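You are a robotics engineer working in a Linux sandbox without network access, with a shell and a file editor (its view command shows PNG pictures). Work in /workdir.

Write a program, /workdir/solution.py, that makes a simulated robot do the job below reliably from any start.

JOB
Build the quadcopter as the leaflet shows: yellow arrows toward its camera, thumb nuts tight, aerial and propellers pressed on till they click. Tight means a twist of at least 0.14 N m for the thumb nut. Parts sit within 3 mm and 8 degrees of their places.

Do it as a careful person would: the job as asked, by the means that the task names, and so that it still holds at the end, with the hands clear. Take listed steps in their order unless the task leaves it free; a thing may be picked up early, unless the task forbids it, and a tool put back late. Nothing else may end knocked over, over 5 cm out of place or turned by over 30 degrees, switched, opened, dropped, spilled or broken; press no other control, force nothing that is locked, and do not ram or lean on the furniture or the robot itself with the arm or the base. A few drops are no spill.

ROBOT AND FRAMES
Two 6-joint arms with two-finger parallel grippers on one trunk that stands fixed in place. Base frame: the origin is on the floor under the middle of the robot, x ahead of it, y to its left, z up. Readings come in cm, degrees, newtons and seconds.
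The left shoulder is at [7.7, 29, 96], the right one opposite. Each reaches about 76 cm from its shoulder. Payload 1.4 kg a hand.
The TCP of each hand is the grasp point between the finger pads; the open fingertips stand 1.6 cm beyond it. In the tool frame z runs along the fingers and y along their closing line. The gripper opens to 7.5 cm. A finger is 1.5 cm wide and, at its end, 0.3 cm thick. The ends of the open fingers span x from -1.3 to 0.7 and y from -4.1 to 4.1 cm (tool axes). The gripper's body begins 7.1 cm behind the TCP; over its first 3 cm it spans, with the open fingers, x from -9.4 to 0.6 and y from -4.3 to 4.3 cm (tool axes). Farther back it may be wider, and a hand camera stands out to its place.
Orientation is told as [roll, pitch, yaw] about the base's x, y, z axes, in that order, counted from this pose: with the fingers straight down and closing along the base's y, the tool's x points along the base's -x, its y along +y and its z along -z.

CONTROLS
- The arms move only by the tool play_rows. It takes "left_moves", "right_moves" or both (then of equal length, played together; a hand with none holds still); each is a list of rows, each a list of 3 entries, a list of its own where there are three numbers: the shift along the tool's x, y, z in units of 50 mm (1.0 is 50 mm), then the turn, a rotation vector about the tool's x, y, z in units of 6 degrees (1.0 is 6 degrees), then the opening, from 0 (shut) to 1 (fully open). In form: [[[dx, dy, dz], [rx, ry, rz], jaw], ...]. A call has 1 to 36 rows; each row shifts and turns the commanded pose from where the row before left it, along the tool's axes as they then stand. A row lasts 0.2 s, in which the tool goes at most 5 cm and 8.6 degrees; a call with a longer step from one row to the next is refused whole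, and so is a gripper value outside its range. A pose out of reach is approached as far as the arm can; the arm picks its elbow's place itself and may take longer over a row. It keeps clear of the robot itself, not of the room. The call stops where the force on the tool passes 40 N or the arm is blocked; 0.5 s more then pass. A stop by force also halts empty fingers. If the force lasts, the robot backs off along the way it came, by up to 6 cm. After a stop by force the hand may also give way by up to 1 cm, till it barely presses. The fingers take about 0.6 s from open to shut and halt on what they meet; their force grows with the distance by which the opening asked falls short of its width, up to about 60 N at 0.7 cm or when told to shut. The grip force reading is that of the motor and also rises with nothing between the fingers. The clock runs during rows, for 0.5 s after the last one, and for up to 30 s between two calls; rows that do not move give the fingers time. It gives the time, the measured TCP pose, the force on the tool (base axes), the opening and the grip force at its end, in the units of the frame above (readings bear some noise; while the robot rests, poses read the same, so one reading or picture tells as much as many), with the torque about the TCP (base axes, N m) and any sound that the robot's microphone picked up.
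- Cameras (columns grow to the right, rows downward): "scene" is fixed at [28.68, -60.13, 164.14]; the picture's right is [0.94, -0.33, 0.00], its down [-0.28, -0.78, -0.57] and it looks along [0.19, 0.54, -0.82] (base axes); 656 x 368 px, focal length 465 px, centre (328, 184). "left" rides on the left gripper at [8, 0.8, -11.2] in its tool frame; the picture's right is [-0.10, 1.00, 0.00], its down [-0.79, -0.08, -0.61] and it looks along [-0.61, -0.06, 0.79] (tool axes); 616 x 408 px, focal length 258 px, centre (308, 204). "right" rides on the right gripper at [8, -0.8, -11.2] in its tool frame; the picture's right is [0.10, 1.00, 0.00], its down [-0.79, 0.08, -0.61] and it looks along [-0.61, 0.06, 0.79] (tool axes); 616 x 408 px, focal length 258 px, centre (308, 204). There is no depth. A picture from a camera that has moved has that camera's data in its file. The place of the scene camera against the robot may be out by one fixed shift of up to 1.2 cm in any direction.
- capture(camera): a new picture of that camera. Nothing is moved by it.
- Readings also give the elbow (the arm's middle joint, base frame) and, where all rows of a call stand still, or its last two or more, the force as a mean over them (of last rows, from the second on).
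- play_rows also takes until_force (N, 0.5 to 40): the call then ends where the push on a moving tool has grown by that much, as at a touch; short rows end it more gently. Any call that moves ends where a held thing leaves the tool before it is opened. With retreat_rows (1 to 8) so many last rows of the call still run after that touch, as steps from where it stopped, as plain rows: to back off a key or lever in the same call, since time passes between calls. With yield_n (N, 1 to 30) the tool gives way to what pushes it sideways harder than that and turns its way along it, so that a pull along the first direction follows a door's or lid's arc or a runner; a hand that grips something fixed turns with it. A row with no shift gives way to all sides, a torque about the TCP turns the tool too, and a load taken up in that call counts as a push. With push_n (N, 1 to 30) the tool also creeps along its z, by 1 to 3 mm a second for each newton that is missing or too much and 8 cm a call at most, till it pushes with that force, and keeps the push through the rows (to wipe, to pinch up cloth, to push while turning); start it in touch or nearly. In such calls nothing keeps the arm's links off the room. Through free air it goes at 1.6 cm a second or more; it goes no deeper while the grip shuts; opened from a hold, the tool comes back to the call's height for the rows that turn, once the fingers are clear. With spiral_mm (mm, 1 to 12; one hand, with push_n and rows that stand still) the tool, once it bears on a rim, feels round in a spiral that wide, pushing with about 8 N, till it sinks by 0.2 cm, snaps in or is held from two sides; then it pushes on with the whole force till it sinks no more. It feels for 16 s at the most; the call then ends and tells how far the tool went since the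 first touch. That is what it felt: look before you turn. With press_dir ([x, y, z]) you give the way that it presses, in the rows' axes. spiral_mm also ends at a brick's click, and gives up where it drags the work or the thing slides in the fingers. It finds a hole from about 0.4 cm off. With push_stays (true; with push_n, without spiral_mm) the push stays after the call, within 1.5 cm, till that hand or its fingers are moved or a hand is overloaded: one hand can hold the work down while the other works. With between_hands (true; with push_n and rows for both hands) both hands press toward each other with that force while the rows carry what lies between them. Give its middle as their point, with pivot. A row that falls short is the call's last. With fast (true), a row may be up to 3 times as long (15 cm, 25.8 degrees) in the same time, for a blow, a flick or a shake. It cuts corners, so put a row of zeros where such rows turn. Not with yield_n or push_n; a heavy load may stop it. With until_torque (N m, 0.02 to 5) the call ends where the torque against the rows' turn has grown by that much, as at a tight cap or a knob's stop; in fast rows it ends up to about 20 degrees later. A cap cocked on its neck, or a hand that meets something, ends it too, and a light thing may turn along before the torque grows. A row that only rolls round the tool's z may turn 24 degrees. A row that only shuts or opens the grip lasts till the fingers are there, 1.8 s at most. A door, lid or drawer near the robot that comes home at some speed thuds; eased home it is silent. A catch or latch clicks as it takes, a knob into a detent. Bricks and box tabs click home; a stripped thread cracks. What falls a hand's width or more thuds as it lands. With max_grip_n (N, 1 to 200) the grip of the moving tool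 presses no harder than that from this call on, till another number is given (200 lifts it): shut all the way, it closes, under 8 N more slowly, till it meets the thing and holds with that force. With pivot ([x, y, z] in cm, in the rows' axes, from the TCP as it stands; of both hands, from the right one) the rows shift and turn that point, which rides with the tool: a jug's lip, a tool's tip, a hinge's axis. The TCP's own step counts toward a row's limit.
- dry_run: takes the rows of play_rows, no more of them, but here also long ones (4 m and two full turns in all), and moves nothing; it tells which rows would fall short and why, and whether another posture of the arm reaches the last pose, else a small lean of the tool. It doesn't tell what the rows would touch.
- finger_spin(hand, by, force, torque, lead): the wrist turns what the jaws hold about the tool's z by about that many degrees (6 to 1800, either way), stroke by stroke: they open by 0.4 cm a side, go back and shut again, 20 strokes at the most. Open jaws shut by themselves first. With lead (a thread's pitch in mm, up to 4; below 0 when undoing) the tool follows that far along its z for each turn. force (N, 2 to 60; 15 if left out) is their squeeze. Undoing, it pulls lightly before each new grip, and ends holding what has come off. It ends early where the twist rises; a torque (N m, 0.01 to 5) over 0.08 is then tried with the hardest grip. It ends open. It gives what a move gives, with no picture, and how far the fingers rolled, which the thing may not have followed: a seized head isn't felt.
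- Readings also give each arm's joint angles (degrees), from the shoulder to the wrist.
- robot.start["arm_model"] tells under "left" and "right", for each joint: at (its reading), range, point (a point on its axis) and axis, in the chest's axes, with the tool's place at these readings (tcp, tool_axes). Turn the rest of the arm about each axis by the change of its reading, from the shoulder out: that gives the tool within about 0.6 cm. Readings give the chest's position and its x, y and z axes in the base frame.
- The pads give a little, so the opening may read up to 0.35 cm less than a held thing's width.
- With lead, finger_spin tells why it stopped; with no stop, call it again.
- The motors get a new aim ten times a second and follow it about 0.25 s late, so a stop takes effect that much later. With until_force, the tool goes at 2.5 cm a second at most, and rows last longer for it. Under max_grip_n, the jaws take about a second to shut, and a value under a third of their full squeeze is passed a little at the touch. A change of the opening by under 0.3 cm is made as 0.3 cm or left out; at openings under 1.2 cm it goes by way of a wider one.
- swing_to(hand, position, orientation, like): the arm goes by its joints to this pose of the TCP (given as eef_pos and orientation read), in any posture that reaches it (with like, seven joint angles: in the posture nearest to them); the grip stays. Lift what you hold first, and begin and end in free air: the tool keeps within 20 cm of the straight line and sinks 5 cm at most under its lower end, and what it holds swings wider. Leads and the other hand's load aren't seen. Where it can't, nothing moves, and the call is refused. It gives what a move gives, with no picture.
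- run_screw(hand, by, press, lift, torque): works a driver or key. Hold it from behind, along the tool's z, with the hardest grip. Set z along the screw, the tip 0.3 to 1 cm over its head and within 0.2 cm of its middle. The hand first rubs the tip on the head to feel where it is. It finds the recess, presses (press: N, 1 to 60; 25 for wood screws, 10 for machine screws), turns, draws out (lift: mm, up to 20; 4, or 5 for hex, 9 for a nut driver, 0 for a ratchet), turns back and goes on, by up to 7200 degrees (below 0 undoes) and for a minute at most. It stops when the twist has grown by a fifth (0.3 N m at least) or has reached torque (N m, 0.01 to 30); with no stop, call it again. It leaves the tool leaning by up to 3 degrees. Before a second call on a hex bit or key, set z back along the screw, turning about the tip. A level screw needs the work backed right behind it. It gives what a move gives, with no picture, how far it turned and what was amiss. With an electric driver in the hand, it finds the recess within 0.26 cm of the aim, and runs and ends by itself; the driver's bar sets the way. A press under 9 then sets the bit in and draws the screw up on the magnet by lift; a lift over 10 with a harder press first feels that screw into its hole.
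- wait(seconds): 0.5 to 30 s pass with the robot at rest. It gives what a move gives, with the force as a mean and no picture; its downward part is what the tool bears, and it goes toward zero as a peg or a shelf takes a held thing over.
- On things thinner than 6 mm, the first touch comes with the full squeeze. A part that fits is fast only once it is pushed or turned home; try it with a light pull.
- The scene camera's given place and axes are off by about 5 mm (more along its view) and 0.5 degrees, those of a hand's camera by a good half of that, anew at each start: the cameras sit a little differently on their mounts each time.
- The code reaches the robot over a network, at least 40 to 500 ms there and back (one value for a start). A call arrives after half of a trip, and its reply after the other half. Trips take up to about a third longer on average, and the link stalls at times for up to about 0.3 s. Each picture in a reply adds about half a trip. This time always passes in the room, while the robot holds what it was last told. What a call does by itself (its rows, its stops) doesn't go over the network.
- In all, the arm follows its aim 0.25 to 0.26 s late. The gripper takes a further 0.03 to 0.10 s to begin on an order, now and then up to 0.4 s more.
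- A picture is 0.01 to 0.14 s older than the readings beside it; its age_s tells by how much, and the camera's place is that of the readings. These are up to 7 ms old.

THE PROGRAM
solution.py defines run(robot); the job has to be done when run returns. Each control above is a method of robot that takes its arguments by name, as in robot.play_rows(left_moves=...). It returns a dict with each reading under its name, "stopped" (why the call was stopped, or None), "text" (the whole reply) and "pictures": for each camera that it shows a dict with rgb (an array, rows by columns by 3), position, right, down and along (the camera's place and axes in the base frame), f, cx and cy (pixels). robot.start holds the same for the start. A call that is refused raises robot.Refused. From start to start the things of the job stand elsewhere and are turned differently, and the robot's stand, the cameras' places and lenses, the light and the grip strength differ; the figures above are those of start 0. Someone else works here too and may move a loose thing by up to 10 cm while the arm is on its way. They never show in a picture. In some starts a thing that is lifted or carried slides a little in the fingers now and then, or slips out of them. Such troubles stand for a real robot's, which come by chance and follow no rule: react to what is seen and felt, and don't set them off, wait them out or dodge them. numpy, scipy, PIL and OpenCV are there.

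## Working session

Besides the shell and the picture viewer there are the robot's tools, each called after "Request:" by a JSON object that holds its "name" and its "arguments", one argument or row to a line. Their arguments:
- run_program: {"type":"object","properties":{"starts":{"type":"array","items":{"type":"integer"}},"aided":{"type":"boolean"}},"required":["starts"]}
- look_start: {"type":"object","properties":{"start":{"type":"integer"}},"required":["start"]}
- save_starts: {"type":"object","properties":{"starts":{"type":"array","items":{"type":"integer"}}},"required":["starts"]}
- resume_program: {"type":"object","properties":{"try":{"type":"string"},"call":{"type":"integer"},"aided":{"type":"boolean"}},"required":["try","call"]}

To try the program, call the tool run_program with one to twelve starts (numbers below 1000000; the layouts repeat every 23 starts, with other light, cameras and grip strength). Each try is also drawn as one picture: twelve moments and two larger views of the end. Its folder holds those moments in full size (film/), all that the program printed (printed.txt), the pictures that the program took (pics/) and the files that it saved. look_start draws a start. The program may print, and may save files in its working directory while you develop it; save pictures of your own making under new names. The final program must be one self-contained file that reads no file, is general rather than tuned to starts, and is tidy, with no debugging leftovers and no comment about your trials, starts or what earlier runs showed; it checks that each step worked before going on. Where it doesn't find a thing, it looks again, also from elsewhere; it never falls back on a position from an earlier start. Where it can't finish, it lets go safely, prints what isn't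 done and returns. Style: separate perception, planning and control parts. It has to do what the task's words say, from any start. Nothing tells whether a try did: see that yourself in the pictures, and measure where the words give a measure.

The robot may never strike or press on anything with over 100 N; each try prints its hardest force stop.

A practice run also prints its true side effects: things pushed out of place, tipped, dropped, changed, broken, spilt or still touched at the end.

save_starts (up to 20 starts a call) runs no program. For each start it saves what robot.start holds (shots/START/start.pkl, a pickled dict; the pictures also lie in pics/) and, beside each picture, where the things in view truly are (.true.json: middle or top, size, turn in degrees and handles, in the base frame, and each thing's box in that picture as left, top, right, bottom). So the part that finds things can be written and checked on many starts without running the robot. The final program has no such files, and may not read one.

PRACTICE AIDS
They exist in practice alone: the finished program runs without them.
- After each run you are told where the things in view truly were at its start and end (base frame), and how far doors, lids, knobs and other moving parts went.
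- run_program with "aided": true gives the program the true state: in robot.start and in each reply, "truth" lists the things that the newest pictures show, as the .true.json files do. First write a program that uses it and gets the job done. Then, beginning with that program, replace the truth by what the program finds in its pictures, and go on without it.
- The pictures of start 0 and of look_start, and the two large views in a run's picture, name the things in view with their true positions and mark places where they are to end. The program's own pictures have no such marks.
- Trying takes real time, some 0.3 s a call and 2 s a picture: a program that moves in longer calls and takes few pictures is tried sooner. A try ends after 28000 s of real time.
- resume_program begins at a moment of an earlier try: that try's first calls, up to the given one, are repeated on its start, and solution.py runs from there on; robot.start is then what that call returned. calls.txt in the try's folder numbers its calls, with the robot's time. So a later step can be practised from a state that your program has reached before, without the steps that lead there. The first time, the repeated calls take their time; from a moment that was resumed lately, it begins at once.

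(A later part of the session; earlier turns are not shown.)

```bash
cd /workdir; cat src/30_kinematics.py src/40_views.py
```

```text
# ====================================================================================== kinematics

SIDES = ("left", "right")
FINGERS_DOWN = np.diag([-1.0, 1.0, -1.0])
MOVING_JOINTS = [0, 1, 3, 4, 5, 6]


def read_pose(reply, side):
    spin = Rotation.from_euler("xyz", reply[side + "_orientation"], degrees=True).as_matrix()
    return pose(spin @ FINGERS_DOWN, reply[side + "_eef_pos"])


def read_joints(reply, side):
    return rad(reply[side + "_joint angles"])[MOVING_JOINTS]


def lens_pose(picture):
    axes = np.array([picture["right"], picture["down"], picture["along"]]).T
    return pose(Rotation.from_matrix(axes).as_matrix(), picture["position"])


class Chain:
    """One arm's joints, and the calibration that leads from its readings to where it truly is.

    The calibration holds six joint offsets, the give of four joints under the hand's weight, and the
    steps from the stated to the true place of the camera on the hand and of the arm in the room.
    """
    STRETCHED = rad([0, 90, 0, 0, 90, 0])
    USUAL = np.r_[np.zeros(6), rad([0.008, 0.0, 0.035, 0.04]), np.zeros(12)]
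    SPREAD = np.r_[rad([1, 1.5, 1.5, 2.5, 2, 2]), rad([0.01, 0.01, 0.03, 0.04]),
                   [0.25] * 3, rad([0.3] * 3), [0.8] * 3, rad([1.0] * 3)]

    def __init__(self, start, side):
        model = start["arm_model"][side]
        chest = pose(np.array(start["chest axes"]).T, start["chest position"])
        self.side, self.sign = side, 1 if side == "left" else -1
        self.rest = rad(model["at"])[MOVING_JOINTS]
        self.limits = rad(model["range"])[MOVING_JOINTS]
        self.points = apply(chest, np.array(model["point"])[MOVING_JOINTS])
        self.axes = unit(np.array(model["axis"])[MOVING_JOINTS] @ chest[:3, :3].T)
        self.tool = chest @ pose(Rotation.from_matrix(np.array(model["tool_axes"]).T).as_matrix(), model["tcp"])
        self.mount = inverse(read_pose(start, side)) @ lens_pose(start["pictures"][side])
        self.calibration = self.USUAL.copy()
        tool, points, _ = self.forward(self.STRETCHED)
        self.foot = np.r_[points[0, :2], points[1, 2]]
        upper, fore = points[2] - points[1], points[3] - points[2]
        wrist = np.array([points[4, 0], points[5, 1], points[5, 2]])
        self.lengths = points[1, 0] - points[0, 0], norm(upper), norm(fore), wrist[0] - points[3, 0]
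        self.crook = math.atan2(fore[2], fore[0])
        self.wrist = apply(inverse(tool), wrist)

    def forward(self, joints):
        """The tool's pose, and a point on and the direction of each joint's axis."""
        t, points, axes = np.eye(4), [], []
        for i in range(6):
            t = t @ turn(self.axes[i], joints[..., i] - self.rest[i], self.points[i])
            points.append(apply(t, self.points[i]))
            axes.append(t[..., :3, :3] @ self.axes[i])
        return t @ self.tool, np.stack(points, -2), np.stack(axes, -2)

    def _solve(self, tool):
        """Joint angles for tool poses, and how much longer the arm could stretch there."""
        step, upper, fore, hand = self.lengths
        wrist = apply(tool, self.wrist) - self.foot
        swing = heading(wrist)
        r = turn(Z, -swing)[..., :3, :3] @ tool[..., :3, :3]
        pitch = np.arctan2(-r[..., 2, 2], r[..., 0, 2])
        side = np.arcsin(np.clip(r[..., 1, 2], -1, 1))
        roll = np.arctan2(-r[..., 1, 0], r[..., 1, 1])
        out = np.hypot(wrist[..., 0], wrist[..., 1]) - step - hand * np.cos(pitch)
        up = wrist[..., 2] + hand * np.sin(pitch)
        span = np.hypot(out, up)
        bend = np.arccos(np.clip((span ** 2 - upper ** 2 - fore ** 2) / (2 * upper * fore), -1, 1))
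        shoulder = np.arctan2(out, up) - np.arctan2(fore * np.sin(bend), upper + fore * np.cos(bend))
        elbow = bend + self.crook
        joints = np.stack([-self.sign * swing, shoulder, elbow, wrap(pitch + np.pi / 2 - shoulder - elbow),
                           np.pi / 2 + self.sign * side, self.sign * roll], -1)
        return joints, upper + fore - span

    def _loads(self, joints):
        """The lever of the hand's weight about the four joints that give under it."""
        tool, points, axes = self.forward(joints)
        lever = apply(tool, [-3, 0, -9])[..., None, :] - points
        return np.sum(axes * np.cross(lever, -Z), -1)[..., 1:5]

    def slack(self, joints):
        """True joint angles less the read ones."""
        error = np.zeros(np.shape(joints)) + self.calibration[:6]
        error[..., 1:5] += self.calibration[6:10] * self._loads(joints)
        return error

    def joints_for(self, tool):
        """The joint readings at which the tool truly has these poses, and the room left to the
        nearest limit, in cm at the tool (below 0: out of reach)."""
        true, spare = self._solve(inverse(self.placement()) @ tool)
        joints = true - self.slack(true)
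        to_limit = np.minimum(joints - self.limits[:, 0], self.limits[:, 1] - joints).min(-1)
        to_straight = joints[..., 2] - self.crook - rad(12)
        return joints, np.minimum(np.minimum(spare - 0.25, 10 * to_straight), 20 * to_limit)

    def true_tool(self, joints):
        return self.placement() @ self.forward(joints + self.slack(joints))[0]

    def corrected(self, read, joints):
        """The true pose of the tool when it reads so."""
        return self.true_tool(joints) @ inverse(self.forward(joints)[0]) @ read

    def true_mount(self):
        return self.mount @ nudge(self.calibration[10:16])

    def placement(self):
        return shift(*self.foot) @ nudge(self.calibration[16:]) @ shift(*-self.foot)

    def sensitivity(self, joints):
        """The motion of the tool in the base frame for each value of the calibration."""
        _, points, axes = self.forward(joints + self.slack(joints))
        motion = adjoint(self.placement()) @ np.hstack([np.cross(points, axes), axes]).T
        whole = adjoint(self.placement() @ shift(*self.foot))
        return np.hstack([motion, motion[:, 1:5] * self._loads(joints), np.zeros((6, 6)), whole])


class Stance:
    """One arm at rest: its readings, and where its tool and its lens truly are.

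    The fix is the small step in the tool's axes that pictures have shown beyond the calibration.
    """

    def __init__(self, chain, read, joints, width):
        self.chain, self.side, self.read, self.joints, self.width = chain, chain.side, read, joints, width
        self.fix = np.eye(4)
        self.refresh()

    def refresh(self):
        self.tool = self.chain.corrected(self.read, self.joints) @ self.fix
        self.lens = self.tool @ self.chain.true_mount()

    def tool_rates(self):
        return self.chain.sensitivity(self.joints)

    def lens_rates(self):
        rates = self.tool_rates()
        rates[:, 10:16] = adjoint(self.lens)
        return rates


# ============================================================================ perception: pictures

@functools.cache
def material_table():
    """How likely each material is, for every colour in steps of 1/36 of the mat's."""
    red, green, blue = (np.indices((64, 64, 64), np.float32).reshape(3, -1) + 0.5) / 36
    lightness = (red + green + blue) / 3
    tint = ((2 * red - green - blue) / 6 ** 0.5 + 1j * (green - blue) / 2 ** 0.5) / (lightness + 0.15)
    noise, table = 0.02 + 0.012 / (lightness + 0.1), []
    for hue, spread, saturations, lightnesses in COLOURS.values():
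        turned = tint * np.exp(-1j * rad(hue))
        nearest = np.clip(turned.real, *saturations)
        misfit = (((turned.real - nearest) / (noise + 0.2 * saturations[0])) ** 2
                  + (turned.imag / (noise + rad(spread) * nearest)) ** 2
                  + ((lightness - np.clip(lightness, *lightnesses)) / 0.06) ** 2)
        table.append((1 + misfit / 4) ** -2)
    table = np.array(table + [0 * lightness], np.float32)
    return (table / (table.sum(0) + 0.05)).T.copy()


def shares(colours, materials):
    """How likely it is that colours, relative to the mat's, are of these materials."""
    steps = np.minimum(colours * 36, 63).astype(np.int32)
    return material_table()[steps[..., 0] * 4096 + steps[..., 1] * 64 + steps[..., 2], materials]


class View:
    """A picture from a hand's camera, with the stances of both arms when it was taken."""

    def __init__(self, picture, side, stances):
        self.rgb, self.side, self.stances, self.stance = picture["rgb"], side, stances, stances[side]
        self.focal, self.centre = picture["f"], np.array([picture["cx"], picture["cy"]]) - 0.5
        self.size = np.array(self.rgb.shape[1::-1])
        self.mat_colour = np.array([160, 172, 188], np.float32)

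    @property
    def eye(self):
        return self.stance.lens[:3, 3]

    def refresh(self):
        for stance in self.stances.values():
            stance.refresh()

    def project(self, points):
        """The pixels of points and their distances along the view."""
        local = (points - self.eye) @ self.stance.lens[:3, :3]
        return self.centre + self.focal * local[..., :2] / np.maximum(local[..., 2:], 0.5), local[..., 2]

    def rays(self, pixels):
        flat = (np.asarray(pixels, float) - self.centre) / self.focal
        return unit(np.concatenate([flat, np.ones_like(flat[..., :1])], -1) @ self.stance.lens[:3, :3].T)

    def on_level(self, pixels, height):
        rays = self.rays(pixels)
        return self.eye + rays * ((height - self.eye[2]) / np.minimum(rays[..., 2], -1e-3))[..., None]

    def covers(self, pixels, border=2):
        return np.all((pixels > border) & (pixels < self.size - 1 - border), -1)

    def pixel_rates(self, points):
        """The change of the pixels of points with their motion (n x 2 x 3)."""
        axes = self.stance.lens[:3, :3]
        local = (points - self.eye) @ axes
        depth = np.maximum(local[:, 2], 0.5)
        rates = np.zeros((len(points), 2, 3))
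        rates[:, 0, 0] = rates[:, 1, 1] = 1
        rates[:, :, 2] = -local[:, :2] / depth[:, None]
        return rates @ axes.T * (self.focal / depth)[:, None, None]

    def colours(self, pixels):
        """The colours at rows of pixels, relative to the mat's."""
        found = cv2.remap(self.rgb, pixels.astype(np.float32), None, cv2.INTER_LINEAR, borderMode=cv2.BORDER_REPLICATE)
        return found / self.mat_colour

    def clear_of_hand(self):
        """A mask of the pixels that the camera's own hand can't cover."""
        mask = np.full(self.rgb.shape[:2], 255, np.uint8)
        outline = np.array([[-73, -49], [77, -49], [207, 86], [172, 204], [-158, 204], [-193, 91]]) + self.centre
        return cv2.fillPoly(mask, [outline.astype(np.int32)], 0)


class Unknowns:
    """What a least-squares fit may change: bodies with their beliefs, stances and calibrations.

    A belief is a pose, and the information on a step from it.
    """
    FIX_SPREAD = np.r_[[0.1] * 3, rad([0.2] * 3)]

    def __init__(self, beliefs, stances, chains):
        self.beliefs, self.stances, self.chains = beliefs, list(dict.fromkeys(stances)), chains
        self.slots, self.size, self.information = {}, 0, None
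        for thing in [*beliefs, *self.stances, *chains]:
            width = len(Chain.USUAL) if isinstance(thing, Chain) else 6
            self.slots[thing], self.size = slice(self.size, self.size + width), self.size + width

    def rates(self, links):
        """The motion for each unknown, from pairs of a thing and the motion for each of its values."""
        rates = np.zeros((6, self.size))
        for thing, rate in links:
            if thing in self.slots:
                rates[:, self.slots[thing]] += rate
        return rates

    def priors(self):
        for body, (mean, information) in self.beliefs.items():
            yield body, information, offset(body.pose, mean)
        for stance in self.stances:
            yield stance, np.diag(self.FIX_SPREAD ** -2), offset(stance.fix, np.eye(4))
        for chain in self.chains:
            yield chain, np.diag(Chain.SPREAD ** -2), Chain.USUAL - chain.calibration

    def solve(self, normal, right):
        """Adds what is believed to the normal equations, and makes the step that they ask for."""
        for thing, information, way in self.priors():
            normal[self.slots[thing], self.slots[thing]] += information
            right[self.slots[thing]] += information @ way
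        self.information, step = normal, np.linalg.solve(normal, right)
        for body in self.beliefs:
            body.pose = body.pose @ nudge(step[self.slots[body]])
        for chain in self.chains:
            chain.calibration += step[self.slots[chain]]
        for stance in self.stances:
            stance.fix = stance.fix @ nudge(step[self.slots[stance]])
            stance.refresh()
        return step

    def spread(self, body):
        """The covariance of a step from the body's fitted pose."""
        return np.linalg.inv(self.information)[self.slots[body], self.slots[body]]


def match_features(views):
    """Follows small features from picture to picture: rows of (view, feature, column, row)."""
    finder, found = cv2.SIFT_create(1200, contrastThreshold=0.02), []
    for view in views:
        keys, marks = finder.detectAndCompute(cv2.cvtColor(view.rgb, cv2.COLOR_RGB2GRAY), view.clear_of_hand())
        found.append((np.array([key.pt for key in keys]) - 0.25, np.sqrt(marks / marks.sum(1, keepdims=True))))
    leader = {}

    def root(key):
        while leader.setdefault(key, key) != key:
            key = leader[key]
        return key

    for i, j in itertools.combinations(range(len(views)), 2):
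        likeness = found[i][1] @ found[j][1].T
        best = likeness.argmax(1)
        second, first = np.sqrt(np.maximum(2 - 2 * np.partition(likeness, -2, axis=1)[:, -2:], 0)).T
        a = np.flatnonzero((first < 0.75 * second) & (likeness.argmax(0)[best] == np.arange(len(best))))
        rays_a, rays_b = views[i].rays(found[i][0][a]), views[j].rays(found[j][0][best[a]])
        across = np.cross(unit(views[j].eye - views[i].eye), rays_a)
        a = a[np.abs(np.sum(across * rays_b, 1)) < 0.15]
        if len(a) < 12:
            continue
        flat = [(found[k][0][rows] - views[k].centre) / views[k].focal for k, rows in ((i, a), (j, best[a]))]
        essential, agree = cv2.findEssentialMat(*flat, np.eye(3), cv2.USAC_ACCURATE, 0.999, 1 / views[i].focal)
        if essential is not None and agree.sum() >= 12:
            for k in a[agree.ravel() > 0]:
                leader[root((i, k))] = root((j, best[k]))
    tracks = {}
    for key in list(leader):
        tracks.setdefault(root(key), []).append(key)
    tracks = [t for t in tracks.values() if len({i for i, _ in t}) == len(t)]
    return np.array([(i, n, *found[i][0][k]) for n, track in enumerate(tracks) for i, k in track])


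def calibrate_on_features(views, chains):
    """Finds the arms' calibration that lets the rays to each matched feature meet."""
    rows = match_features(views)
    which, track, pixels = rows[:, 0].astype(int), rows[:, 1].astype(int), rows[:, 2:]
    groups = [np.flatnonzero(which == i) for i in range(len(views))]
    per_track = functools.partial(np.add.reduceat, indices=np.flatnonzero(np.diff(track, prepend=-1)))
    rays, eyes = np.zeros((2, len(rows), 3))
    for view, group in zip(views, groups):
        rays[group], eyes[group] = view.rays(pixels[group]), view.eye
    across = 1.003 * np.eye(3) - rays[:, :, None] * rays[:, None]
    points = np.linalg.solve(per_track(across), per_track(across @ (eyes + 50 * rays)[..., None]))[..., 0]
    unknowns = Unknowns({}, [view.stance for view in views], list(chains.values()))
    for tolerance in np.maximum(25 * 0.8 ** np.arange(22), 0.8):
        by_point, by_unknown = np.zeros((len(rows), 2, 3)), np.zeros((len(rows), 2, unknowns.size + 1))
        for view, group in zip(views, groups):
            at, stance = points[track[group]], view.stance
            seen, depths = view.project(at)
            misses = pixels[group] - seen
            weights = ((depths > 5) / np.hypot(tolerance, norm(misses, axis=1)))[:, None, None]
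            by_point[group] = rates = view.pixel_rates(at) * weights
            motions = unknowns.rates([(stance, adjoint(stance.tool)), (stance.chain, stance.lens_rates())])
            by_unknown[group] = np.concatenate([np.concatenate([-rates, rates @ skew(at)], 2) @ motions, misses[..., None] * weights], 2)
        own, shared = (per_track(np.swapaxes(by_point, 1, 2) @ other) for other in (by_point, by_unknown))
        solved = np.linalg.solve(own * (1 + 1e-4 * np.eye(3)) + 1e-4 * np.eye(3), shared)
        flat, shared_flat, solved_flat = (a.reshape(-1, unknowns.size + 1) for a in (by_unknown, shared, solved))
        system = flat.T @ flat - shared_flat.T @ solved_flat
        points += solved[..., -1] - solved[..., :-1] @ unknowns.solve(system[:-1, :-1], system[:-1, -1])
```

```bash
cd /workdir; cat src/45_fit.py src/50_find.py
```

```text
# ======================================================================= perception: fitting shapes

class Body:
    """A shape in the scene. Its pose is in the base frame, or in the tool's if a hand carries it."""

    def __init__(self, shape, at, carrier=None, kind=None):
        self.shape, self.pose, self.carrier, self.kind = shape, at, carrier, kind

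    @property
    def middle(self):
        return apply(self.pose, self.shape.middle)

    def belief(self, shift_spread, turn_spread):
        """That the body's middle is about where it is, and the body turned about as it is."""
        about_middle = adjoint(shift(*-self.shape.middle))
        information = np.diag(np.r_[[shift_spread] * 3, [rad(turn_spread)] * 3] ** -2.0)
        return self.pose, about_middle.T @ information @ about_middle

    def seen_at(self, view):
        return view.stances[self.carrier].tool @ self.pose if self.carrier else self.pose


def hand_bodies(stance):
    fingers = [Body(shape, shift(y=side * stance.width / 2), stance.side) for shape, side in zip(FINGERS, (1, -1))]
    return fingers + [Body(PALM, np.eye(4), stance.side)]


class Stage:
    """The bodies that one view may show, the hands among them, for casting its rays."""

    def __init__(self, view, bodies):
        self.view = view
        self.bodies = list(bodies) + [body for stance in view.stances.values() for body in hand_bodies(stance)]
        self.poses = np.array([body.seen_at(view) for body in self.bodies])
        towards = np.array([apply(at, body.shape.middle) for at, body in zip(self.poses, self.bodies)]) - view.eye
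        self.distances, self.bearings = norm(towards, axis=1), unit(towards)
        self.radii = np.array([body.shape.radius for body in self.bodies])
        share = self.radii / self.distances
        self.cones = np.where(share < 1, np.sqrt(np.maximum(1 - share ** 2, 0)), -1)

    def cast(self, pixels, farthest=np.inf, without=None):
        """For the rays through pixels: the range, the body's number, the material and the normal met."""
        rays, count = self.view.rays(pixels), len(pixels)
        ranges, met = np.full(count, np.inf), np.full(count, -1)
        materials, normals = np.zeros(count, int), np.tile(Z, (count, 1))
        within = (rays @ self.bearings.T >= self.cones) & (self.distances - self.radii < farthest)
        for k in np.flatnonzero(within.any(0)):
            if self.bodies[k] is without:
                continue
            rows, shape, at = np.flatnonzero(within[:, k]), self.bodies[k].shape, self.poses[k]
            found, faces = shape.cast(apply(inverse(at), self.view.eye), rays[rows] @ at[:3, :3])
            nearer = found < ranges[rows]
            rows, faces = rows[nearer], faces[nearer]
            ranges[rows], met[rows] = found[nearer], k
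            materials[rows], normals[rows] = shape.materials[faces], shape.normals[faces] @ at[:3, :3].T
        return ranges, met, materials, normals


class Outline:
    """Points on the edges of a body that a view shows, and where across them the picture has an edge."""
    STEP = 0.5

    def __init__(self, stage, body, reach):
        view, shape = stage.view, body.shape
        number = stage.bodies.index(body)
        at = stage.poses[number]
        self.view, self.body = view, body
        self.offsets = np.arange(-reach, reach + 0.01, self.STEP)
        facing = (shape.normals @ apply(inverse(at), view.eye) > shape.levels)[shape.edge_faces]
        rows = np.flatnonzero((facing[:, 0] != facing[:, 1]) | (facing[:, 0] & shape.edge_creases))
        pixels, depths = view.project(apply(at, shape.edge_points[rows]))
        rows = rows[view.covers(pixels, 3) & (depths > 3)]
        self.rows = rows[:0]
        if len(rows) < 4:
            return
        points = apply(at, shape.edge_points[rows])
        along = (view.pixel_rates(points) @ (shape.edge_tangents[rows] @ at[:3, :3].T)[..., None])[..., 0]
        covered = np.cumsum(np.minimum(norm(along, axis=1) * shape.edge_lengths[rows], 2.5))
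        spacing = max(2.5, covered[-1] / 400)
        picked = np.flatnonzero(np.diff(np.floor(covered / spacing), prepend=0) > 0)
        rows, points, across = rows[picked], points[picked], unit(along[picked, ::-1] * [1, -1])
        pixels, distances = view.project(points)[0], norm(points - view.eye, axis=1)
        flanks = stage.cast(np.vstack([pixels - 0.9 * across, pixels + 0.9 * across]))
        ranges, met, materials, normals = [np.stack(np.split(values, 2)) for values in flanks]
        own = (met == number) & (np.abs(ranges - distances) < 0.15 + 0.02 * distances)
        hidden = (met != number) & (ranges < distances - 0.3)
        plain = (materials[0] == materials[1]) & (np.sum(normals[0] * normals[1], 1) > 0.8)
        shown = own.any(0) & ~hidden.any(0) & ~plain
        self.rows, self.pixels, self.across = rows[shown], pixels[shown], across[shown]
        self.materials = materials[:, shown]
        if len(self.rows):
            self._measure()

    def _measure(self):
        """Finds the colour steps across the edges, and rates them by the materials on their two sides."""
        reach = self.offsets[-1] + 1.5
        line = np.arange(-reach, reach + 0.01, self.STEP)
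        colours = self.view.colours(self.pixels[:, None] + line[:, None] * self.across[:, None])
        size = norm(colours[:, 5:-1] - colours[:, 1:-5], axis=2)
        before, here, after = size[:, :-2], size[:, 1:-1], size[:, 2:]
        bend = np.minimum(before - 2 * here + after, -1e-6)
        self.places = self.offsets[1:-1] + self.STEP * np.clip((before - after) / (2 * bend), -1, 1)
        first, second = [shares(colours, materials[:, None]) for materials in self.materials]
        self.clear = self.materials[0] != self.materials[1]
        contrast = np.clip((first - second)[:, 1:-7] - (first - second)[:, 7:-1], 0.04, 1)
        alike = np.where(self.materials[0, :, None] == MIXED, 0.4, 0.6 * first[:, 1:-7] * first[:, 7:-1])
        self.ratings = ((here >= before) & (here > after)) * here ** 2 / (here ** 2 + 0.2 ** 2)
        self.ratings *= np.where(self.clear[:, None], contrast, alike)

    def misses(self, tolerance):
        """The body's edge points, how far the picture's edges lie from them, and the trust in each."""
        points = apply(self.body.seen_at(self.view), self.body.shape.edge_points[self.rows])
        drift = np.sum((self.view.project(points)[0] - self.pixels) * self.across, 1)
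        gaps = self.places - drift[:, None]
        shares = self.ratings * np.exp(-0.5 * (gaps / tolerance) ** 2)
        total = shares.sum(1)
        return points, np.sum(shares * gaps, 1) / (total + 1e-9), total / (total + 0.15)

    def equations(self, tolerance):
        """Normal equations for a small motion of the body against the lens, in the base frame."""
        points, gaps, trust = self.misses(tolerance)
        pull = np.sum(self.view.pixel_rates(points) * self.across[..., None], 1)
        rates = np.hstack([pull, np.cross(points, pull)])
        weighted = rates.T * trust * np.where(self.clear, 1, 0.3) / max(tolerance, 0.8) ** 2
        return weighted @ rates, weighted @ gaps


class Fit:
    """Moves the unknowns till the edges of the free bodies and the marks lie on those of the pictures."""

    def __init__(self, views, bodies, unknowns, marks=()):
        self.views, self.bodies, self.unknowns = views, bodies, unknowns
        self.marks = list(dict.fromkeys([*unknowns.beliefs, *marks]))
        self.outlines = []

    def run(self, *reaches):
        """Each reach is how many pixels from the expected edges one round searches."""
        for reach in reaches:
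            stages = [Stage(view, self.bodies) for view in self.views]
            outlines = [Outline(stage, body, reach) for stage in stages for body in self.marks]
            self.outlines = [outline for outline in outlines if len(outline.rows) >= 4]
            for tolerance in np.geomspace(reach / 2, max(reach / 8, 0.7), 5):
                self._step(tolerance)
        return self

    def _rates(self, outline):
        """The motion of an outline's body against the lens, for each unknown."""
        view, body = outline.view, outline.body
        links = [(view.stance, -adjoint(view.stance.tool)), (body, adjoint(body.seen_at(view)))]
        if body.carrier:
            links.append((view.stances[body.carrier], adjoint(view.stances[body.carrier].tool)))
        if self.unknowns.chains:
            links.append((view.stance.chain, -view.stance.lens_rates()))
            if body.carrier:
                links.append((view.stances[body.carrier].chain, view.stances[body.carrier].tool_rates()))
        return self.unknowns.rates(links)

    def _step(self, tolerance):
        normal, right = np.zeros((self.unknowns.size,) * 2), np.zeros(self.unknowns.size)
        for outline in self.outlines:
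            (square, pull), rates = outline.equations(tolerance), self._rates(outline)
            used = np.flatnonzero(rates.any(0))
            normal[np.ix_(used, used)] += rates[:, used].T @ square @ rates[:, used]
            right += rates.T @ pull
        self.unknowns.solve(normal, right)


# ======================================================================== perception: finding parts

def silhouette(view, bodies, margin=2):
    """A mask of the pixels that these bodies cover, and a margin round them."""
    mask = np.zeros(view.rgb.shape[:2], np.uint8)
    for body in bodies:
        for solid in body.shape.solids:
            pixels, depths = view.project(apply(body.seen_at(view), solid.corners))
            if depths.max() > 1:
                cv2.fillConvexPoly(mask, cv2.convexHull(np.round(pixels).astype(np.int32)), 1)
    return cv2.dilate(mask, np.ones((2 * margin + 1,) * 2, np.uint8)) > 0


def clear_of_hands(view):
    return ~silhouette(view, [body for stance in view.stances.values() for body in hand_bodies(stance)])


def take_mat_colour(view, bare):
    """Sets a view's white balance from points of bare mat; tells if it shows enough of them."""
    pixels, depths = view.project(bare)
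    columns, rows = pixels[view.covers(pixels) & (depths > 1) & (norm(bare - view.eye, axis=1) < 50)].astype(int).T
    colours = view.rgb[rows, columns][clear_of_hands(view)[rows, columns]]
    if len(colours) >= 40:
        view.mat_colour = np.median(colours, axis=0).astype(np.float32)
    return len(colours) >= 40


def grid(xs, ys, zs):
    return np.stack(np.meshgrid(xs, ys, zs, indexing="ij"), -1)


def beyond_mat(mat, points):
    """How far points lie beyond the mat's edge; what lies beyond its near edge counts three times."""
    x, y, _ = apply(inverse(mat.pose), points).T
    return np.maximum(np.maximum(x - mat.shape.high[0], 3 * (mat.shape.low[0] - x)), np.abs(y) - mat.shape.high[1])


class Evidence:
    """For cells of space: in what share of the views each material shows where the cell is.

    The layer of the mixed material holds how much the views count. Wide white fields are left out.
    """
    CELL = 0.4

    def __init__(self, views, low, high):
        self.low = np.array(low, float)
        self.cells = grid(*(np.arange(a, b + 0.01, self.CELL) for a, b in zip(low, high)))
        points = self.cells.reshape(-1, 3)
        self.sums, self.sources = np.zeros((len(points), len(MATERIALS)), np.float32), []
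        for view in views:
            layers = cv2.GaussianBlur(shares(view.rgb / view.mat_colour, slice(None)), (5, 5), 0.9)
            layers[..., MIXED] = 1
            layers = (layers * 255 * clear_of_hands(view)[..., None]).astype(np.uint8).reshape(-1, len(MATERIALS))
            pixels, depths = view.project(points)
            rows = np.flatnonzero(view.covers(pixels, 0) & (depths > 3)).astype(np.int32)
            pixels = np.round(pixels[rows]).astype(np.int32) @ np.array([1, view.size[0]], np.int32)
            weights = ((25 / np.maximum(norm(points[rows] - view.eye, axis=1), 15)) ** 2 / 255).astype(np.float32)[:, None]
            self.sums[rows] += layers[pixels] * weights
            self.sources.append((view, layers, rows, pixels, weights))
        self._share_out()

    def _share_out(self):
        self.shares = (self.sums / (self.sums[:, MIXED:] + 0.15)).T.reshape(-1, *self.cells.shape[:3]).copy()
        self.shares[WHITE] = ndimage.white_tophat(self.shares[WHITE], (13, 13, 1))

    def at(self, points, materials):
        places = (points - self.low) / self.CELL
        layers = np.broadcast_to(materials, places.shape[:-1])
        return ndimage.map_coordinates(self.shares, [layers, *np.moveaxis(places, -1, 0)], order=1, mode="nearest")

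    def explain(self, *bodies):
        """Takes out of the evidence the pixels that known bodies cover."""
        for view, layers, rows, pixels, weights in self.sources:
            covered = silhouette(view, bodies, 1).ravel()
            hit = np.flatnonzero(covered[pixels])
            self.sums[rows[hit]] -= layers[pixels[hit]] * weights[hit]
            layers[covered] = 0
        self._share_out()

    def suggest(self, kind, count, mat, lifts):
        """The likeliest poses of a kind of part, best first."""
        template = template_of(kind)
        poses = np.array([at for rest in kind.rests for at in self._proposals(template, rest, mat, lifts)])
        if not len(poses):
            return []
        poses = first = self._distinct(kind, poses, self.rate(template, poses), count, 0.7, 20)
        random, middle = np.random.default_rng(0), shift(*kind.shape.middle)
        for size in np.geomspace(0.4, 0.08, 12):
            steps = random.normal(size=(24, 6)) * size * np.r_[[1] * 3, [1 / max(kind.shape.radius, 4)] * 3]
            steps[0] = 0
            trials = poses[:, None] @ middle @ pose(Rotation.from_rotvec(steps[:, 3:]).as_matrix(), steps[:, :3]) @ inverse(middle)
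            scores = self.rate(template, trials.reshape(-1, 4, 4)).reshape(len(poses), -1)
            scores -= 2 / kind.shape.radius * angle_between(trials[..., 2, :3], first[:, None, 2, :3]) ** 2
            poses = trials[np.arange(len(poses)), scores.argmax(1)]
        return self._distinct(kind, poses, scores.max(1), count, 0.4, 10)

    @staticmethod
    def _distinct(kind, poses, scores, count, distance, degrees):
        """The best poses, of which none are alike and only a few stand for the same place."""
        kept = []
        for at in poses[np.argsort(-scores)]:
            crowd = [other for other in kept if abs(at[2, 2] - other[2, 2]) < 0.5 and kind.alike(at, other, 0.7 * kind.shape.radius, 181)]
            if len(crowd) < 1 + kind.shape.radius and not any(kind.alike(at, other, distance, degrees) for other in crowd):
                kept.append(at)
            if len(kept) == count:
                break
        return np.array(kept)

    def _proposals(self, template, rest, mat, lifts):
        """For each bearing of a part that lies so, the places where the cells have its materials."""
        kind, size = template.kind, np.array(self.shares.shape[1:])
        points, materials, weights, anchor, mark = template.upper_side(rest)
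        seeds = self.cells[:, :, 0][self.shares[mark].max(-1) > 0.25] * [1, 1, 0]
        seeds = seeds[beyond_mat(mat, seeds) < (1 if mark == WHITE else 5)]
        upright = kind.is_round and abs(rest[2, 2]) > 0.99
        bearings = np.linspace(0, 2 * np.pi, 1 if upright else round(12 + 4 * kind.shape.radius), endpoint=False)
        strides = np.array([size[1] * size[2], size[2], 1])
        for lift in lifts if len(seeds) else []:
            places = seeds[self.at(seeds + (anchor[2] + lift) * Z, mark) > 0.2]
            starts = np.round((places - self.low * [1, 1, 0]) / self.CELL).astype(int) @ strides
            for at in shift(z=lift) @ turn(Z, bearings) @ shift(*-anchor[:2]) if len(places) else []:
                steps = np.round((apply(at, points) - self.low * Z) / self.CELL).astype(int)
                steps[:, 2] = np.clip(steps[:, 2], 0, size[2] - 1)
                scores = self.shares.take(starts[:, None] + (steps @ strides + materials * size.prod()), mode="clip") @ weights
                for _ in range(12 if upright else 6):
                    if scores.max() > 0.2:
                        yield moved(at @ rest, places[scores.argmax()])
                        scores[norm(places - places[scores.argmax()], axis=1) < 2] = 0

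    def rate(self, template, poses):
        """How much more of each of a part's materials the views show on it than round it, at these poses."""
        middles, points = apply(poses, template.kind.shape.middle), apply(poses, template.points).astype(np.float32)
        shown, counted = np.zeros((2, len(poses), 2, len(template.weights)), np.float32)
        for view, layers, *_ in self.sources:
            (pixels, depths), distances = view.project(middles), norm(middles - view.eye, axis=1)
            rows = np.flatnonzero(view.covers(pixels, -10) & (depths > 3) & (distances < 48))
            towards = ((view.eye - middles[rows])[:, None] @ poses[rows, :3, :3])[:, 0]
            roles = template.roles[np.argmax(towards @ template.DIRECTIONS.T, 1)]
            pixels = view.project(points[rows])[0] + 0.5
            weights = roles * (view.covers(pixels, 0) * (25 / distances[rows, None]) ** 2 / 255)[:, None].astype(np.float32)
            cells = (pixels.astype(np.int32) @ np.array([1, view.size[0]], np.int32)) * len(MATERIALS)
            shown[rows] += (weights * layers.take(cells + template.materials, mode="clip")[:, None]) @ template.groups
            counted[rows] += (weights * layers.take(cells + MIXED, mode="clip")[:, None]) @ template.groups
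        on, off = np.moveaxis(shown / (counted + 4), 1, 0)
        sunk = np.maximum(TABLE_TOP - apply(poses, template.kind.shape.corners[::3])[..., 2].min(1), 0)
        return (on - off) @ template.weights - 0.2 * sunk


class Template:
    """Points on and round the faces of each of a part's materials.

    The roles tell, for each direction of view, which of them show that material and which don't.
    """
    DIRECTIONS = unit(np.random.default_rng(0).normal(size=(240, 3)))

    def __init__(self, kind):
        shape, random = kind.shape, np.random.default_rng(0)
        self.kind, self.skin = kind, shape.materials[shape.skin_faces]
        self.skin[np.bincount(self.skin)[self.skin] < 10] = MIXED
        own, areas = np.unique(self.skin[self.skin != MIXED], return_counts=True)
        self.weights = areas ** 0.3 / np.sum(areas ** 0.3)
        self.materials = np.repeat(own, (40 + 160 * self.weights).astype(int))
        self.points = np.array([random.choice(shape.skin_points[self.skin == material]) for material in self.materials])
        self.points[::2] += 0.7 * unit(random.normal(size=self.points[::2].shape))
        self.groups = (self.materials[:, None] == own).astype(np.float32)
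        rays = np.repeat(-self.DIRECTIONS, len(self.points), 0)
        faces = shape.cast(np.tile(self.points, (len(self.DIRECTIONS), 1)) - 30 * rays, rays)[1]
        met = np.where(faces < 0, MAT, shape.materials[faces]).reshape(len(self.DIRECTIONS), -1)
        self.roles = np.stack([met == self.materials, (met != self.materials) & (met != MIXED)], 1)

    def upper_side(self, rest):
        """Points in the faces that show as the part lies so, with their materials and weights, and the
        middle and the material of the most telling ones."""
        shape = self.kind.shape
        normals = shape.normals[shape.skin_faces]
        rows = np.flatnonzero((normals @ rest[2, :3] > -0.3) & (self.skin != MIXED))
        groups = {material: rows[self.skin[rows] == material] for material in np.unique(self.skin[rows])}
        rows = np.concatenate([group[::1 + len(group) // 40] for group in groups.values()])
        points, materials = apply(rest, shape.skin_points[rows] - 0.1 * normals[rows]), self.skin[rows]
        weights = np.bincount(materials)[materials] ** -1.0
        mark = YELLOW if YELLOW in groups else self.kind.colour
        telling = points[materials == mark]
        return points, materials, weights / weights.sum(), telling[norm(telling - telling.mean(0), axis=1).argmin()], mark


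template_of = functools.cache(Template)


def shown_skin(stage, body, count=150):
    """Pixels and materials of points on a body's faces that a view shows, and their share of those facing it."""
    view, shape, at = stage.view, body.shape, body.seen_at(stage.view)
    towards = unit(apply(inverse(at), view.eye) - shape.skin_points)
    rows = np.flatnonzero(np.sum(towards * shape.normals[shape.skin_faces], 1) > 0.2)
    rows = rows[::1 + len(rows) // count]
    points = apply(at, shape.skin_points[rows])
    pixels, depths = view.project(points)
    shown = view.covers(pixels) & (depths > 3)
    if shown.any():
        shown[shown] = stage.cast(pixels[shown])[0] > norm(points[shown] - view.eye, axis=1) - 0.2
    return pixels[shown], shape.materials[shape.skin_faces[rows[shown]]], shown.mean()


def views_of(body, views, bodies, count):
    """The views that show the body best."""
    merits = []
    for view in views:
        middle = apply(body.seen_at(view), body.shape.middle)
        pixel, depth = view.project(middle)
        near = depth > 3 and view.covers(pixel, -view.focal * body.shape.radius / depth)
        merits.append(shown_skin(Stage(view, bodies), body, 30)[2] / norm(middle - view.eye) if near else 0)
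    return [views[k] for k in np.argsort(merits)[::-1][:count] if merits[k] > 0.25 * max(merits)]


def agreement(body, views, bodies):
    """How well the colours and the edges in the views bear the body out, from 0 to 1."""
    colours, materials, edges = [], [], []
    for view in views:
        stage = Stage(view, bodies)
        pixels, own, _ = shown_skin(stage, body)
        outline = Outline(stage, body, 2)
        if len(pixels) and len(outline.rows):
            colours.append(shares(view.colours(pixels[None])[0], own))
            materials.append(own)
            edges.append(outline.misses(0.8)[2][outline.clear])
    if not colours:
        return 0.0
    colours, materials, edges = map(np.concatenate, (colours, materials, edges))
    known = materials != MIXED
    if not known.any() or not len(edges):
        return 0.0
    return float(np.average(colours[known], weights=np.bincount(materials)[materials[known]] ** -0.4) * edges.mean())


def clash(a, b):
    """Whether two bodies claim the same space. A part may rest on a holder, or be put over its pin."""
    if norm(a.middle - b.middle) > a.shape.radius + b.shape.radius:
        return False
    depths = [one.shape.depth(apply(inverse(one.pose) @ other.pose, other.shape.cloud)) for one, other in ((b, a), (a, b))]
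    return max(np.mean(d > -0.1) for d in (depths if b.kind else depths[:1])) > 0.2


def find(kind, wanted, evidence, views, bodies, lifts=(-0.5, 0, 0.4, 0.8)):
    """Up to so many parts of a kind that the views show besides the known bodies, with their agreement."""
    tried, found = [], []
    for at in evidence.suggest(kind, 16 + 4 * wanted, bodies[0], lifts):
        body = Body(kind.shape, at, kind=kind)
        sure = [other for score, other in found if score > 0.28]
        if len(sure) == wanted:
            break
        if any(clash(body, other) for other in sure):
            continue
        best = views_of(body, views, bodies + [body], 6)
        Fit(best, bodies + [body], Unknowns({body: body.belief(0.5, 10)}, [], [])).run(round(5 + kind.shape.radius), 8, 5, 3)
        if apply(body.pose, kind.shape.corners)[:, 2].min() > TABLE_TOP - 0.4:
            tried.append((agreement(body, best, bodies + [body]), body))
        found = []
        for score, body in sorted(tried, key=lambda item: -item[0]):
            if score > 0.15 and not any(clash(body, other) for other in bodies[1:] + [other for _, other in found]):
                found.append((score, body))
    found = found[:wanted]
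    find.rest = [round(s, 2) for s, b in sorted(tried, key=lambda item: -item[0]) if not any(clash(b, o) for _, o in found)][:2]
    return found


def find_mat(views):
    """The mat, as the oblong of its size that holds the most of the colour at the middle of the table."""
    middle = grid(np.arange(42, 70.0), np.arange(-30, 31.0), [MAT_TOP]).reshape(-1, 3)
    evidence = Evidence([view for view in views if take_mat_colour(view, middle)], (26, -66, MAT_TOP), (88, 66, MAT_TOP))
    field, found = evidence.shares[MAT, :, :, 0] + 2 * evidence.shares[WOOD, :, :, 0], []
    for bearing in rad(np.arange(-20, 21, 1.0)):
        corners = apply(turn(Z, bearing), MAT_SHAPE.corners)[:, 1::-1] / Evidence.CELL + 120
        oblong = cv2.fillConvexPoly(np.zeros((241, 241), np.float32), cv2.convexHull(np.round(corners).astype(np.int32)), 1)
        held = cv2.filter2D(field - 0.3, -1, oblong / oblong.sum(), borderType=cv2.BORDER_CONSTANT)
        found.append((held.max(), bearing, evidence.cells.reshape(-1, 3)[held.argmax()]))
    _, bearing, centre = max(found, key=lambda item: item[0])
    return Body(MAT_SHAPE, moved(turn(Z, bearing), centre))
```

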